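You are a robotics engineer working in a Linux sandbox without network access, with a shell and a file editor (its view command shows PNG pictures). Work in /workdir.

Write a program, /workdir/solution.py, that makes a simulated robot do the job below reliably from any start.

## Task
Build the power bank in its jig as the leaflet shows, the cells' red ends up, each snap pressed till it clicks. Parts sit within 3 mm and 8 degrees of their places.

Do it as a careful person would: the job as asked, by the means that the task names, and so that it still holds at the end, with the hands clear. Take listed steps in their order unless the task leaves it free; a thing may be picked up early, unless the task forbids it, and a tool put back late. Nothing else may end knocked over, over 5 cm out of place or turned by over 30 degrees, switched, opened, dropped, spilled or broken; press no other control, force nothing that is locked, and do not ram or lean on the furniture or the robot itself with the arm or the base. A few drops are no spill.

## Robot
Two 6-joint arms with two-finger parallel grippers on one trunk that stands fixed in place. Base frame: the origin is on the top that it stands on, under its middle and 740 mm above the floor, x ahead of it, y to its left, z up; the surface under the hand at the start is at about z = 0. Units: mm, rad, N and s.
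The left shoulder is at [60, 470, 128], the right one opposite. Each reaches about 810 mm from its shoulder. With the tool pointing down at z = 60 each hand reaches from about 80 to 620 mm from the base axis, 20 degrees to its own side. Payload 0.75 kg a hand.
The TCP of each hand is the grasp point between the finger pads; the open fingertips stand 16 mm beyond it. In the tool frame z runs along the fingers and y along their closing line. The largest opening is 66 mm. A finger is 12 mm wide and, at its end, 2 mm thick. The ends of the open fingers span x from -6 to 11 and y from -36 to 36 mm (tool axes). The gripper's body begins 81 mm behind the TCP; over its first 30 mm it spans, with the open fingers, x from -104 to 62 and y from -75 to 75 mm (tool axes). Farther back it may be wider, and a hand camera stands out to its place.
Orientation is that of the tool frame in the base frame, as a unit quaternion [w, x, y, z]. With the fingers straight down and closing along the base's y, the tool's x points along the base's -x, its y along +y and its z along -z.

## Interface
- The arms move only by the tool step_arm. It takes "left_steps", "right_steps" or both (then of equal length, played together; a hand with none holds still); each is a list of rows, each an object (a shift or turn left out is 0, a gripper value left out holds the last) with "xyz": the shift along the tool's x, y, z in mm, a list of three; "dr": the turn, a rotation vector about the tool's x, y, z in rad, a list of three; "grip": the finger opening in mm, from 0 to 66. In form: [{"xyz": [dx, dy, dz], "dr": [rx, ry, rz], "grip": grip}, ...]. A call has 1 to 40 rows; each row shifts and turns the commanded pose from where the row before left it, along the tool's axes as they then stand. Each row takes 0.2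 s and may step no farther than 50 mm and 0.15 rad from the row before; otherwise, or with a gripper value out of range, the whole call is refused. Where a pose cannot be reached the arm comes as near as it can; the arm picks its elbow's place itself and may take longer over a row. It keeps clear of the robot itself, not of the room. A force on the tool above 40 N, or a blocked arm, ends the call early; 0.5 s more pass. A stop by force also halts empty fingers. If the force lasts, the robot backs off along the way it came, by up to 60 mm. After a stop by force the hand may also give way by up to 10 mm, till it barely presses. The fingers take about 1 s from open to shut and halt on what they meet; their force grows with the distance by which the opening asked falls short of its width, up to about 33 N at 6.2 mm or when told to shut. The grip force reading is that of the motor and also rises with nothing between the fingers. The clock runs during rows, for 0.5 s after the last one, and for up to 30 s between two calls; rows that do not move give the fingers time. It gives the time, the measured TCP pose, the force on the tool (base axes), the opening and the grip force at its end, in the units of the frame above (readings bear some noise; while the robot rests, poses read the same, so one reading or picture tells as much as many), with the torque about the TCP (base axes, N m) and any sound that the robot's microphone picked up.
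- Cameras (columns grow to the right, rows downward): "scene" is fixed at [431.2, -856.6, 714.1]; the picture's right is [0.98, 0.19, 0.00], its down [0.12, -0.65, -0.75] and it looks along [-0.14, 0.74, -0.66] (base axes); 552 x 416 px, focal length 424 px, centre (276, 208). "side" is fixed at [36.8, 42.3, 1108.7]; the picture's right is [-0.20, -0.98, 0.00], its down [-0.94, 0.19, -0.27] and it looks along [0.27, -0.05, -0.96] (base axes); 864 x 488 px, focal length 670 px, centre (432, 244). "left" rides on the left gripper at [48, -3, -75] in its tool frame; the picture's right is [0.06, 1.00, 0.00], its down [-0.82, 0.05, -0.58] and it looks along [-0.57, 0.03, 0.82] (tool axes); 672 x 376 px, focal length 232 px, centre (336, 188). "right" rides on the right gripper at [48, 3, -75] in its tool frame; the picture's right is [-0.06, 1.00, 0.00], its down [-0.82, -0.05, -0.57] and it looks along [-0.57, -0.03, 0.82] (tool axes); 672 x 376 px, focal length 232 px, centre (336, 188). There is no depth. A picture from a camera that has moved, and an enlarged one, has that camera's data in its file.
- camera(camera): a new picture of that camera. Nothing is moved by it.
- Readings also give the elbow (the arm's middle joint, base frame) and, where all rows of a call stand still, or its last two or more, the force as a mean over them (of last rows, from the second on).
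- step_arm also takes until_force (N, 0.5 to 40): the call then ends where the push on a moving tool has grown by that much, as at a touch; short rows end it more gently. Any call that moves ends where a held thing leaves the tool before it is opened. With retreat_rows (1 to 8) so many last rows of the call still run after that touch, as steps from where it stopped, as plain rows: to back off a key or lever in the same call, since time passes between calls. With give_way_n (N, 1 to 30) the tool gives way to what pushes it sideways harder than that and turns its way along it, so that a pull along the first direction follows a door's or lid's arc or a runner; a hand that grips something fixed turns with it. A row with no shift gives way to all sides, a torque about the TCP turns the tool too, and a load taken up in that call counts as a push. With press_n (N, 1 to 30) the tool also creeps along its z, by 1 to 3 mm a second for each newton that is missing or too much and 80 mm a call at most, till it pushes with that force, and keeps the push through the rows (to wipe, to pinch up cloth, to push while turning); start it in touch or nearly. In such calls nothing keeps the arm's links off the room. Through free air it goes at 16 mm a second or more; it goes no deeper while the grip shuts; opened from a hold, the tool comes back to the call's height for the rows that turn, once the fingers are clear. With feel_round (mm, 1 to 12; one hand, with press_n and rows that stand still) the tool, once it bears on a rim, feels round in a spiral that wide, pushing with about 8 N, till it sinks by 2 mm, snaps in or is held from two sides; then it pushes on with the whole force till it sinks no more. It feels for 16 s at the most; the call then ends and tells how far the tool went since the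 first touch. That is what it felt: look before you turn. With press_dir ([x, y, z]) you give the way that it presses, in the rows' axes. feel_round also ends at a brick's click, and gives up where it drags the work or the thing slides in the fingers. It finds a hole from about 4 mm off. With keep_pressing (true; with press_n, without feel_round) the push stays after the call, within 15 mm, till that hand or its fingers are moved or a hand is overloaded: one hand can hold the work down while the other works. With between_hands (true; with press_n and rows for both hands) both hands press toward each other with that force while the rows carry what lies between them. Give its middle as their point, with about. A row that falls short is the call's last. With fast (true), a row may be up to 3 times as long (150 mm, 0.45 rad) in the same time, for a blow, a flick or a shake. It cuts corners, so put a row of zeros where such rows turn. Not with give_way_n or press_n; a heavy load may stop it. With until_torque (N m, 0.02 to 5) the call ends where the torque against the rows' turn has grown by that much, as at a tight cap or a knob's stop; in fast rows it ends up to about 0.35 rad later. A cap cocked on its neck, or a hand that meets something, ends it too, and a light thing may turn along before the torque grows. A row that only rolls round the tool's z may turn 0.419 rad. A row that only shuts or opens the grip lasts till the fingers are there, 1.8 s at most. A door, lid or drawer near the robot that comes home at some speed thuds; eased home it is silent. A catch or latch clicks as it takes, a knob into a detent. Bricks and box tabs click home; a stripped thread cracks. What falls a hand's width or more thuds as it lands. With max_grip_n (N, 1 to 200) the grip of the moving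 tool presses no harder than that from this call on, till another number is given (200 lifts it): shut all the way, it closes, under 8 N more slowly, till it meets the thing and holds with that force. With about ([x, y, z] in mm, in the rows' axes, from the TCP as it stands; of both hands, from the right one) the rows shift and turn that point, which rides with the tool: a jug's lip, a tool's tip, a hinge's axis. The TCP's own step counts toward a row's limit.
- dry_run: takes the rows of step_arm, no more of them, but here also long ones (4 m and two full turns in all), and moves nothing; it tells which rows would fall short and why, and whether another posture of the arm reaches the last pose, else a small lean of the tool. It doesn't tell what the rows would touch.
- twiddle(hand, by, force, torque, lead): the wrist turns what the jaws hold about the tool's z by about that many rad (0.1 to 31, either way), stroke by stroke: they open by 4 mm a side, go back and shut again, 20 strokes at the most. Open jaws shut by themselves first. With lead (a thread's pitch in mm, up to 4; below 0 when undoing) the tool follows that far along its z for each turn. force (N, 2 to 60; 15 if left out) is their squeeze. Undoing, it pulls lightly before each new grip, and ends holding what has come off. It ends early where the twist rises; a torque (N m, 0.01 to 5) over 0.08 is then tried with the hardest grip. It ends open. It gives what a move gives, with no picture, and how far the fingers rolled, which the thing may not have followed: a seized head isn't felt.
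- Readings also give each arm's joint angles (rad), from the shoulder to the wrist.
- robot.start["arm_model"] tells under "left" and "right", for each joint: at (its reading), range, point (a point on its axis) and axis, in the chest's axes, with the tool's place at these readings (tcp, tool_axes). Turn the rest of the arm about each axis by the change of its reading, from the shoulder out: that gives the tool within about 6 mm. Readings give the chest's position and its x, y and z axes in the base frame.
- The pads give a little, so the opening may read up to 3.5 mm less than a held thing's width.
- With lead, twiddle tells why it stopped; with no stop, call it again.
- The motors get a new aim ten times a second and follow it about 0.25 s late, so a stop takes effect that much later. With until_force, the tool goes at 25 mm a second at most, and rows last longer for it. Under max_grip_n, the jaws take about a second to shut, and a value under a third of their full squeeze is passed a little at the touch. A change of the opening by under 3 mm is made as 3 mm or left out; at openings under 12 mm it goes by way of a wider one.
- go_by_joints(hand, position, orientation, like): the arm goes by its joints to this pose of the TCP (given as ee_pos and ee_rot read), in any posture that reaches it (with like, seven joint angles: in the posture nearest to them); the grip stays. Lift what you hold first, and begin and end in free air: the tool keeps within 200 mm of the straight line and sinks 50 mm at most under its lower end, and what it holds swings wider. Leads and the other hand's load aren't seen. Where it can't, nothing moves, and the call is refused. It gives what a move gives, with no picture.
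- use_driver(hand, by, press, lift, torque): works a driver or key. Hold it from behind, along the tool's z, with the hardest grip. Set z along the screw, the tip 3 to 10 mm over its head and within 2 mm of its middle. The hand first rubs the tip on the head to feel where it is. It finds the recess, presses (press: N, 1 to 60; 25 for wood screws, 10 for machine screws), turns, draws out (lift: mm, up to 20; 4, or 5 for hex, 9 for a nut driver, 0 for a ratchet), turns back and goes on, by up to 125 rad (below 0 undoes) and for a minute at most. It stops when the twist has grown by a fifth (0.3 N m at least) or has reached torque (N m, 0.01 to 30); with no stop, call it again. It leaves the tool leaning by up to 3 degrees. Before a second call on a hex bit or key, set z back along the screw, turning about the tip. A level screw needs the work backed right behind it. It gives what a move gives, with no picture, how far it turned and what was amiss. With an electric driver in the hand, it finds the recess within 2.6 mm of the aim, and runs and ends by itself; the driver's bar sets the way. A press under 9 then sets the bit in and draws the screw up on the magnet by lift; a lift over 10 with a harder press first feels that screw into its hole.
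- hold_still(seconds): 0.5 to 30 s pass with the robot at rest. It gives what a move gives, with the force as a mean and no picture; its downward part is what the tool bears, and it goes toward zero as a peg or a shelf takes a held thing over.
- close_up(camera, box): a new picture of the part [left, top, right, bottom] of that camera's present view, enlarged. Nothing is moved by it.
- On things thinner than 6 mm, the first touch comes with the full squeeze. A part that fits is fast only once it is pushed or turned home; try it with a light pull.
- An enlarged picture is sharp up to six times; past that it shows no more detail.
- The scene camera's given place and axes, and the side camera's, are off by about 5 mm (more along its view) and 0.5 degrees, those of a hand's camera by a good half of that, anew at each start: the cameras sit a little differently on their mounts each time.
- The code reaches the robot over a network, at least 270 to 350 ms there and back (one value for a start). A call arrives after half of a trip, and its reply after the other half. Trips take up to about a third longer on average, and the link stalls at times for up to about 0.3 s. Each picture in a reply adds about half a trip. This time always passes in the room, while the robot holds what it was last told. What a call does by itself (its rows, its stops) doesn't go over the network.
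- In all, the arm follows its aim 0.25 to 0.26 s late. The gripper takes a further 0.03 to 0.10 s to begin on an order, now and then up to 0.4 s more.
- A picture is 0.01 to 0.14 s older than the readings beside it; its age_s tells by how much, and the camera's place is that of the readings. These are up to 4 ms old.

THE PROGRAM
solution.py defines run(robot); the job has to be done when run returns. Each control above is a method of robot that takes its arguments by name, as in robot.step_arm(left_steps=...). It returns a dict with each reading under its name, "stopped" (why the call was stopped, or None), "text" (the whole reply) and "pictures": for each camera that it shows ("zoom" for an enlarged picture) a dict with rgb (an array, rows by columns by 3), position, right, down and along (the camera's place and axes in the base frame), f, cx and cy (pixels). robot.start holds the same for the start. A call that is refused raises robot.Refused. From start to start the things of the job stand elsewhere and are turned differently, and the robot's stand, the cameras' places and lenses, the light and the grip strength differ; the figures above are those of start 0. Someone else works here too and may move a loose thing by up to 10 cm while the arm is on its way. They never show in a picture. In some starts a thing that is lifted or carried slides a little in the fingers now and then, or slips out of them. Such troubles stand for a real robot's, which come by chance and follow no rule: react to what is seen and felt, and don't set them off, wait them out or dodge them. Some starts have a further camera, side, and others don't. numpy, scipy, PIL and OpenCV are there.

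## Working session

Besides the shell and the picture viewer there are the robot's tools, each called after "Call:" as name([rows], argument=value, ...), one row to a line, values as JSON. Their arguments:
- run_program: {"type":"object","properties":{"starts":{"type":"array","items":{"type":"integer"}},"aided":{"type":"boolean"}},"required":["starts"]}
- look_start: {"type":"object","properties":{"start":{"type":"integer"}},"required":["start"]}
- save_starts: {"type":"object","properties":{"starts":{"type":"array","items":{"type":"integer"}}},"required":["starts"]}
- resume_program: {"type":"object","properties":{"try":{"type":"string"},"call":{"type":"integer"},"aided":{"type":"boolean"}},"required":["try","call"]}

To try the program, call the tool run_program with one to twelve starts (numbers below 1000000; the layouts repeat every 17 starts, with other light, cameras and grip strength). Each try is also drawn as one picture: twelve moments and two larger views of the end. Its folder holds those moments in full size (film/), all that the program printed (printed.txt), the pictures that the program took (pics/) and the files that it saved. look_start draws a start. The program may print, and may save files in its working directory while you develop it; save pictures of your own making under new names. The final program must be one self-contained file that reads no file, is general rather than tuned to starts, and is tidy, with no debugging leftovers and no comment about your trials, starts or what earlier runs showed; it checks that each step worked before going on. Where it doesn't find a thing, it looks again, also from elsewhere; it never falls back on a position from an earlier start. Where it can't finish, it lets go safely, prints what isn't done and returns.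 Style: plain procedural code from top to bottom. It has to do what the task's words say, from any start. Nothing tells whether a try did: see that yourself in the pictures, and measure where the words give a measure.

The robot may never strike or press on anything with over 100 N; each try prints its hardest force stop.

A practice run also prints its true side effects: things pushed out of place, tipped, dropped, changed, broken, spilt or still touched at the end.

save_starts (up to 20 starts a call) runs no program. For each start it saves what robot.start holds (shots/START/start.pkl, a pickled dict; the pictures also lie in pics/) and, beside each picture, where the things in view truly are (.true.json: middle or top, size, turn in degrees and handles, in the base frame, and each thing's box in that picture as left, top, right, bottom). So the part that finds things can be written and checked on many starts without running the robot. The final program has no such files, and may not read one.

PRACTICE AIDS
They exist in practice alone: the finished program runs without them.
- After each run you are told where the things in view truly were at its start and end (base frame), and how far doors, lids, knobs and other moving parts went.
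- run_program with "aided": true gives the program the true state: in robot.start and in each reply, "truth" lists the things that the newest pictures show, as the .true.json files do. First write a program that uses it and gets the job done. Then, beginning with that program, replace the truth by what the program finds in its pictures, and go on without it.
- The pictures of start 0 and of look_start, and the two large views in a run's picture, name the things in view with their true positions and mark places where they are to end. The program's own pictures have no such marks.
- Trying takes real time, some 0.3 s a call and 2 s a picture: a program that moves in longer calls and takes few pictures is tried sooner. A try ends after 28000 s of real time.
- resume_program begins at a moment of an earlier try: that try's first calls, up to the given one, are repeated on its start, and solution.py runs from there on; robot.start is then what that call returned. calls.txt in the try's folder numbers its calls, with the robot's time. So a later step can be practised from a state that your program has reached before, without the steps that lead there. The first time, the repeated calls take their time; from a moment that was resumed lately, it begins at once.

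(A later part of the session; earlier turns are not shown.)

View /workdir/view/ends037.png

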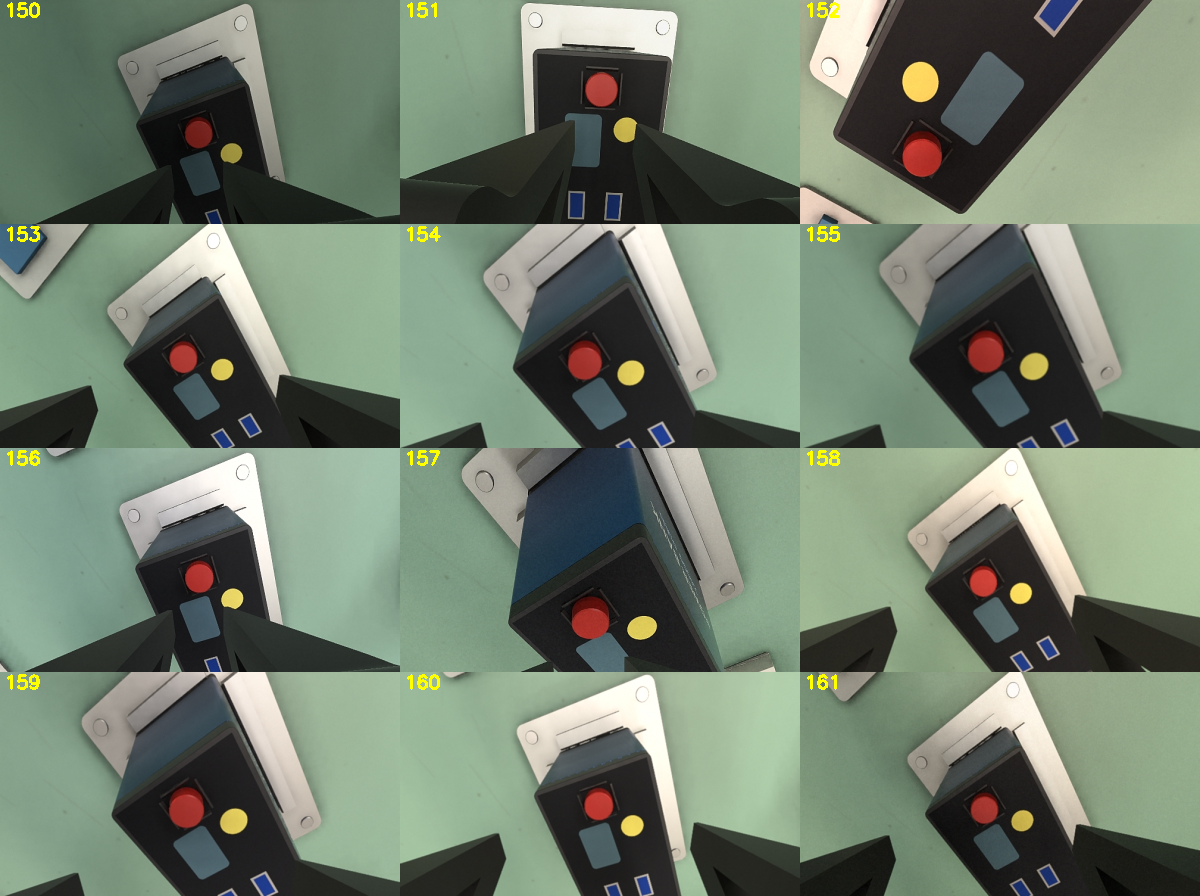

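View /workdir/view/tops037.png

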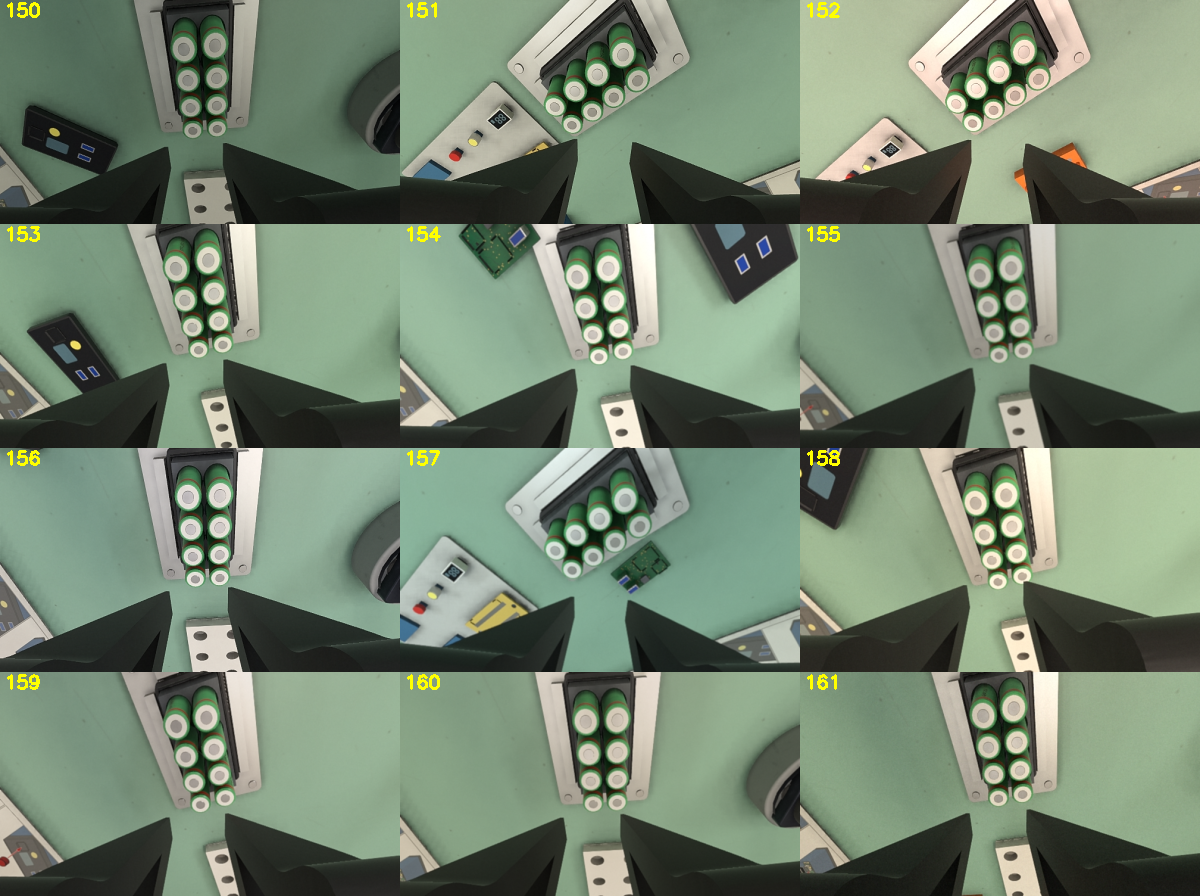

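View /workdir/runs/037_start151/film.png

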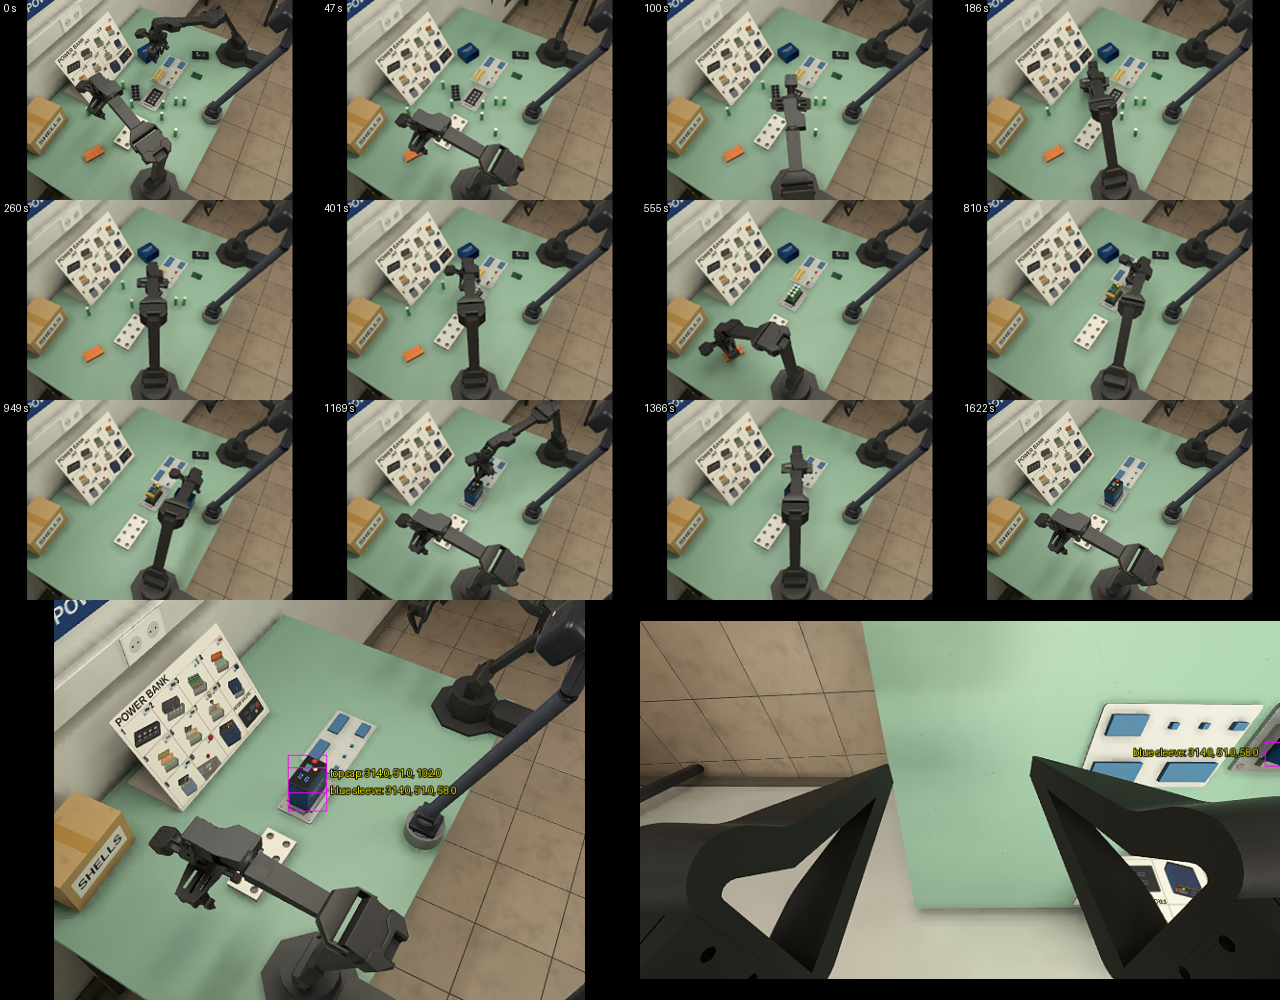

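```bash
cd /workdir && for s in 151 152 158 159; do echo == $s; ls runs/037_start$s/pics | grep -c png; ls runs/037_start$s/pics | grep png | tail -70 | tr '\n' ' '; echo; done; cat dev/tops.py; awk '{print $4}' runs/037_start151/calls.txt | sort | uniq -c
```

```text
== 151
282
679_zoom.png 685_zoom.png 687_zoom.png 689_zoom.png 692_zoom.png 693_zoom.png 705_zoom.png 706_zoom.png 709_zoom.png 724_zoom.png 725_zoom.png 728_zoom.png 745_zoom.png 746_zoom.png 751_zoom.png 753_zoom.png 755_zoom.png 757_zoom.png 761_zoom.png 763_zoom.png 776_zoom.png 778_zoom.png 780_zoom.png 782_zoom.png 785_zoom.png 787_zoom.png 792_zoom.png 794_zoom.png 796_zoom.png 799_zoom.png 800_zoom.png 812_zoom.png 813_zoom.png 822_zoom.png 823_zoom.png 826_zoom.png 842_zoom.png 843_zoom.png 846_zoom.png 864_zoom.png 865_zoom.png 869_zoom.png 871_zoom.png 873_zoom.png 875_zoom.png 878_zoom.png 881_zoom.png 886_zoom.png 888_zoom.png 890_zoom.png 893_zoom.png 894_zoom.png 903_zoom.png 904_zoom.png 908_zoom.png 924_zoom.png 925_zoom.png 929_zoom.png 931_zoom.png 933_zoom.png 935_zoom.png 938_zoom.png 941_zoom.png 945_zoom.png 947_zoom.png 949_zoom.png 952_zoom.png 953_zoom.png 966_zoom.png 967_zoom.png 
== 152
245
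544_zoom.png 548_zoom.png 551_zoom.png 553_zoom.png 562_zoom.png 564_zoom.png 570_zoom.png 572_zoom.png 574_zoom.png 576_zoom.png 578_zoom.png 581_zoom.png 582_zoom.png 589_zoom.png 590_zoom.png 612_zoom.png 613_zoom.png 617_zoom.png 629_zoom.png 630_zoom.png 634_zoom.png 636_zoom.png 641_zoom.png 643_zoom.png 645_zoom.png 647_zoom.png 649_zoom.png 652_zoom.png 653_zoom.png 664_zoom.png 665_zoom.png 668_zoom.png 670_zoom.png 675_zoom.png 677_zoom.png 679_zoom.png 682_zoom.png 683_zoom.png 693_zoom.png 694_zoom.png 697_zoom.png 714_zoom.png 715_zoom.png 720_zoom.png 722_zoom.png 724_zoom.png 726_zoom.png 730_zoom.png 732_zoom.png 740_zoom.png 742_zoom.png 744_zoom.png 746_zoom.png 749_zoom.png 751_zoom.png 757_zoom.png 760_zoom.png 762_zoom.png 772_zoom.png 774_zoom.png 778_zoom.png 780_zoom.png 782_zoom.png 785_zoom.png 786_zoom.png 793_zoom.png 794_zoom.png 797_zoom.png 806_zoom.png 807_zoom.png 
== 158
254
534_zoom.png 536_zoom.png 538_zoom.png 540_zoom.png 543_zoom.png 544_zoom.png 556_zoom.png 557_zoom.png 560_zoom.png 562_zoom.png 568_zoom.png 570_zoom.png 572_zoom.png 575_zoom.png 576_zoom.png 580_zoom.png 581_zoom.png 584_zoom.png 586_zoom.png 590_zoom.png 592_zoom.png 594_zoom.png 597_zoom.png 598_zoom.png 609_zoom.png 610_zoom.png 613_zoom.png 615_zoom.png 621_zoom.png 623_zoom.png 625_zoom.png 635_zoom.png 637_zoom.png 642_zoom.png 644_zoom.png 646_zoom.png 648_zoom.png 650_zoom.png 653_zoom.png 654_zoom.png 660_zoom.png 661_zoom.png 677_zoom.png 678_zoom.png 681_zoom.png 683_zoom.png 689_zoom.png 691_zoom.png 693_zoom.png 695_zoom.png 697_zoom.png 700_zoom.png 701_zoom.png 715_zoom.png 716_zoom.png 719_zoom.png 729_zoom.png 730_zoom.png 733_zoom.png 735_zoom.png 740_zoom.png 742_zoom.png 744_zoom.png 748_zoom.png 749_zoom.png 754_zoom.png 755_zoom.png 758_zoom.png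 769_zoom.png 770_zoom.png 
== 159
235
529_zoom.png 532_zoom.png 533_zoom.png 541_zoom.png 542_zoom.png 545_zoom.png 554_zoom.png 555_zoom.png 558_zoom.png 560_zoom.png 564_zoom.png 566_zoom.png 569_zoom.png 572_zoom.png 573_zoom.png 579_zoom.png 580_zoom.png 583_zoom.png 593_zoom.png 594_zoom.png 597_zoom.png 600_zoom.png 606_zoom.png 609_zoom.png 611_zoom.png 620_zoom.png 622_zoom.png 629_zoom.png 631_zoom.png 633_zoom.png 635_zoom.png 637_zoom.png 640_zoom.png 641_zoom.png 649_zoom.png 650_zoom.png 663_zoom.png 664_zoom.png 667_zoom.png 678_zoom.png 679_zoom.png 682_zoom.png 684_zoom.png 690_zoom.png 692_zoom.png 694_zoom.png 697_zoom.png 700_zoom.png 702_zoom.png 707_zoom.png 709_zoom.png 711_zoom.png 713_zoom.png 715_zoom.png 718_zoom.png 719_zoom.png 735_zoom.png 736_zoom.png 739_zoom.png 741_zoom.png 747_zoom.png 749_zoom.png 751_zoom.png 754_zoom.png 755_zoom.png 762_zoom.png 763_zoom.png 766_zoom.png 777_zoom.png 778_zoom.png 
import sys,glob,cv2,json,numpy as np
tiles=[]
for d in sorted(glob.glob('/workdir/runs/%s_*'%sys.argv[1]),key=lambda d:int(d.split('start')[-1])):
    fs=sorted(glob.glob(d+'/pics/*_zoom.png'),key=lambda f:int(f.split('/')[-1].split('_')[0]))
    js=[json.load(open(f[:-3]+'json')) for f in fs]; f0=js[0]['f']
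    def orange(f):
        im=cv2.resize(cv2.imread(f),(168,94)).astype(float); b,g,r=im[...,0],im[...,1],im[...,2]
        return ((r>1.45*g)&(g>1.3*b)&(r>110)).mean()
    k=next(k for k in range(70,len(fs)-1) if orange(fs[k])>.05 and abs(js[k-1]['f']-f0)<15 and abs(js[k-2]['f']-f0)<15)
    im=cv2.resize(cv2.imread(fs[k-1]),(400,224),interpolation=cv2.INTER_AREA)
    cv2.putText(im,d.split('start')[-1],(4,16),0,.6,(0,255,255),2); tiles.append(im)
while len(tiles)%3: tiles.append(0*tiles[0])
cv2.imwrite('/workdir/view/a.png',np.vstack([np.hstack(tiles[i:i+3]) for i in range(0,len(tiles),3)]))
    278 close_up
      8 go_by_joints
    622 step_arm
```

```bash
cd /workdir && export OPENBLAS_NUM_THREADS=1 && cat > dev/sheet.py <<'E'
import sys,glob,cv2,numpy as np
out=sys.argv[1]; tiles=[]
for a in sys.argv[2:]:
    d,lo,hi,st=a.split(':')
    fs=sorted(glob.glob('/workdir/runs/%s/pics/*_zoom.png'%d),key=lambda f:int(f.split('/')[-1].split('_')[0]))
    fs=[f for f in fs if int(lo)<=int(f.split('/')[-1].split('_')[0])<=int(hi)][::int(st)]
    for f in fs:
        im=cv2.resize(cv2.imread(f),(260,146),interpolation=cv2.INTER_AREA)
        cv2.putText(im,d[-3:]+' '+f.split('/')[-1].split('_')[0],(3,14),0,.5,(0,255,255),2); tiles.append(im)
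while len(tiles)%6: tiles.append(0*tiles[0])
cv2.imwrite(out,np.vstack([np.hstack(tiles[i:i+6]) for i in range(0,len(tiles),6)]))
E
python3 dev/sheet.py view/t151.png 037_start151:685:999:2 037_start152:693:999:2; python3 dev/sheet.py view/t158.png 037_start158:540:625:2 037_start159:520:625:2
```

```text
(no output)
```

View /workdir/view/t151.png

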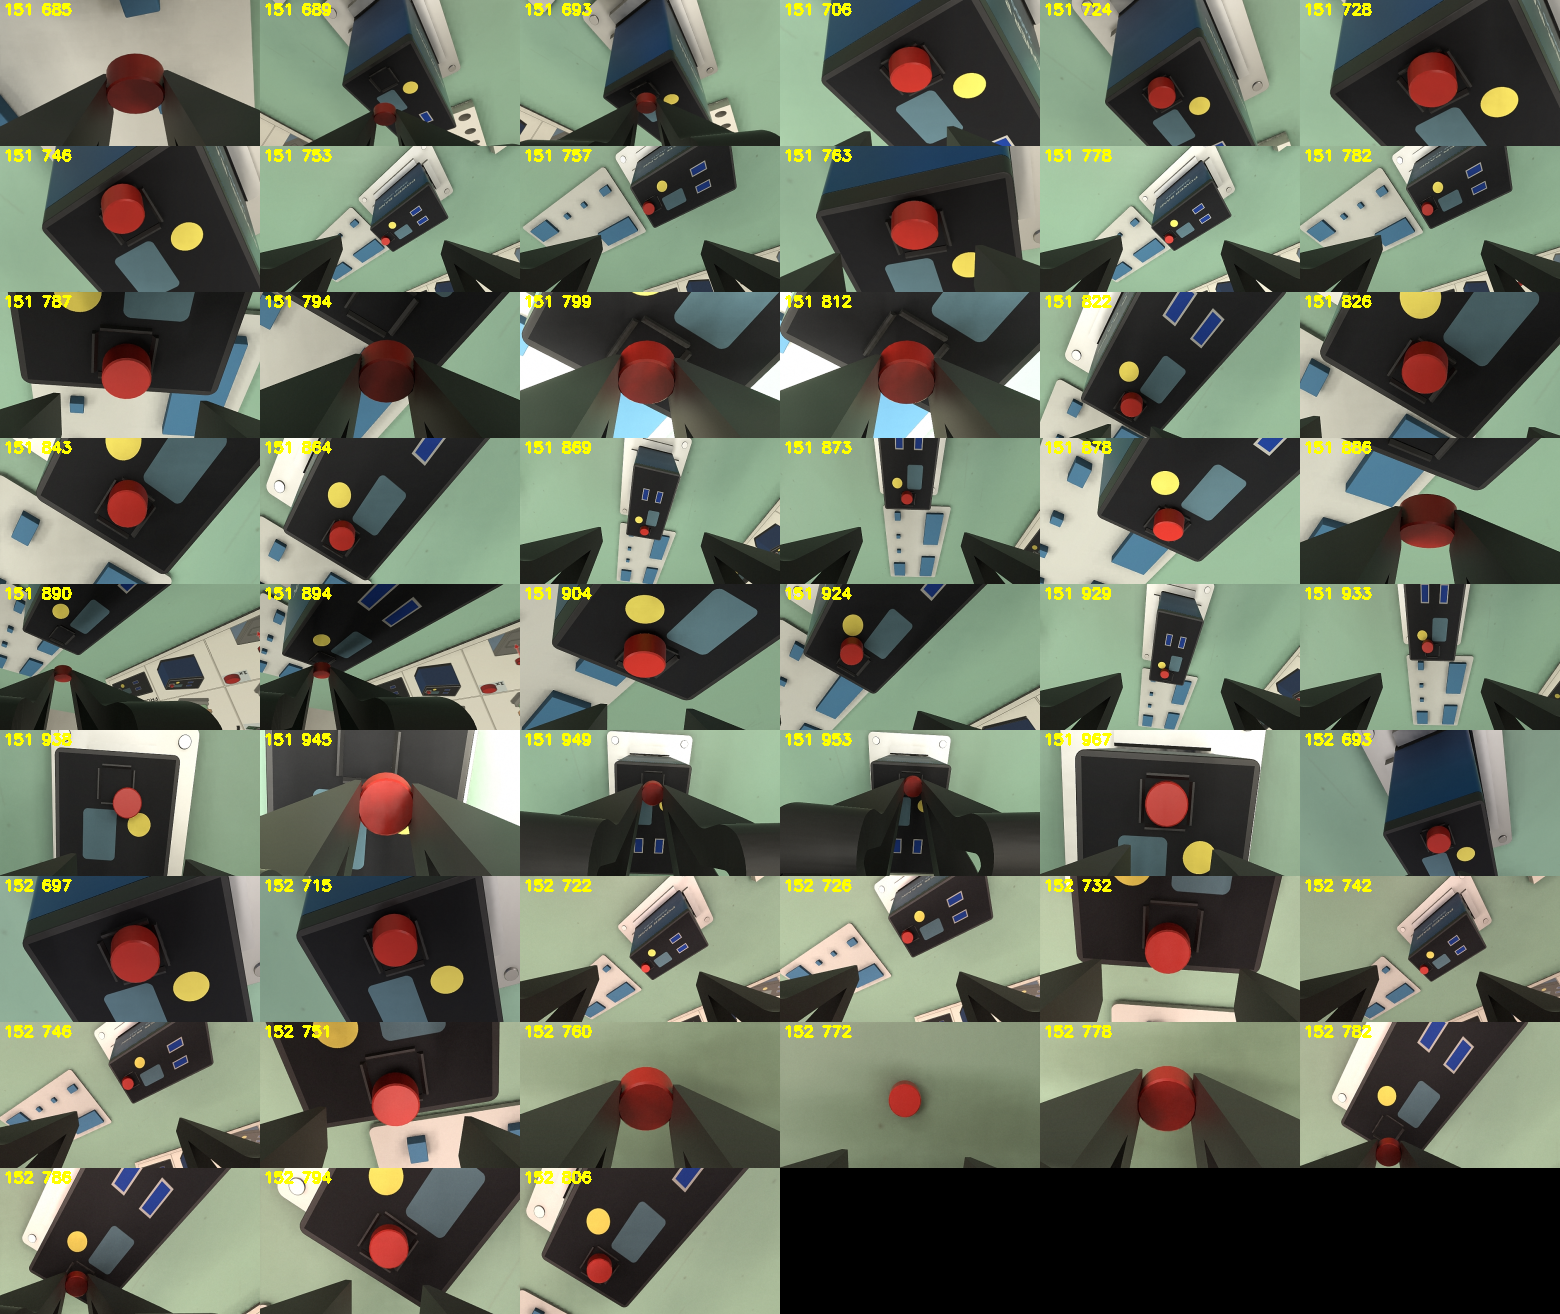

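View /workdir/view/t158.png

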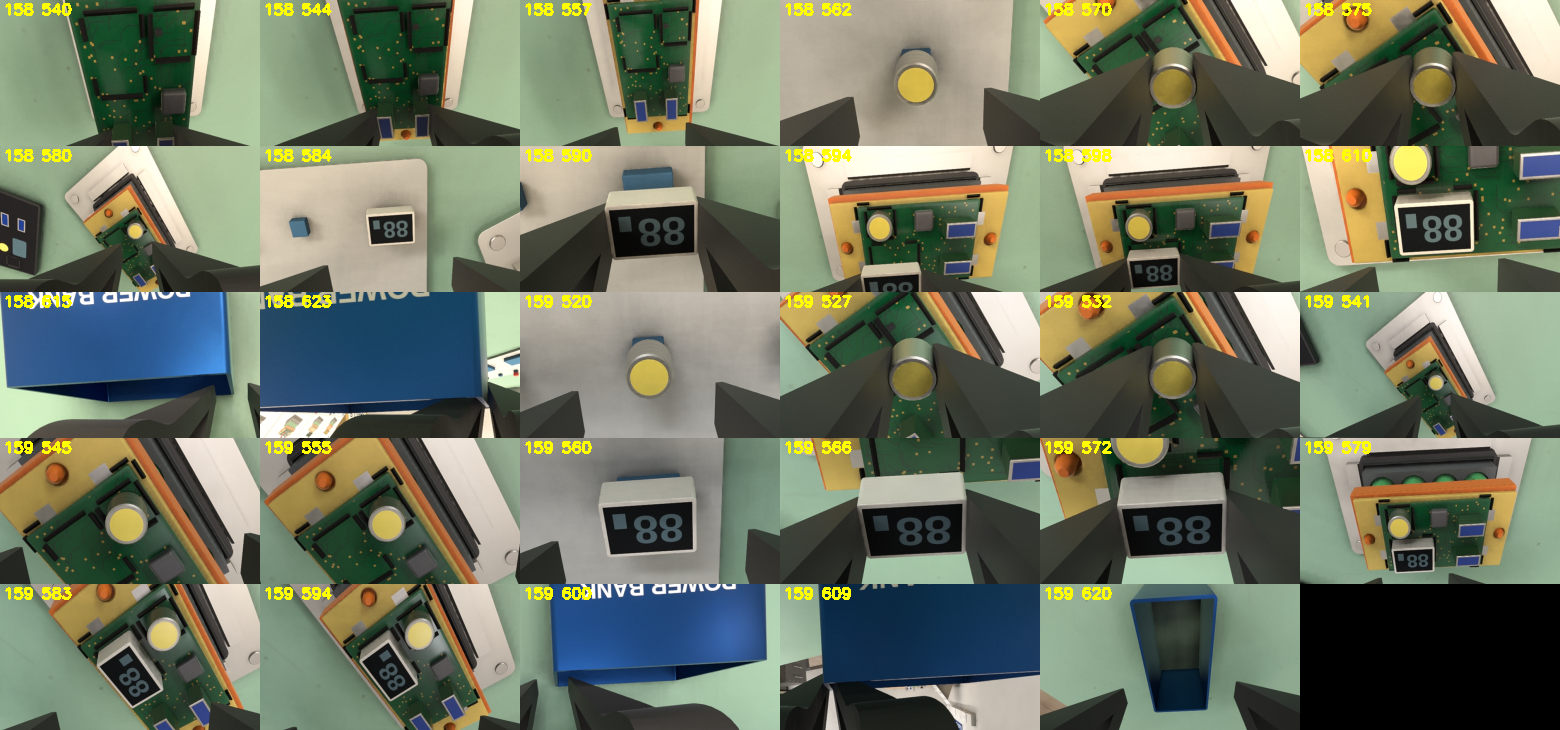

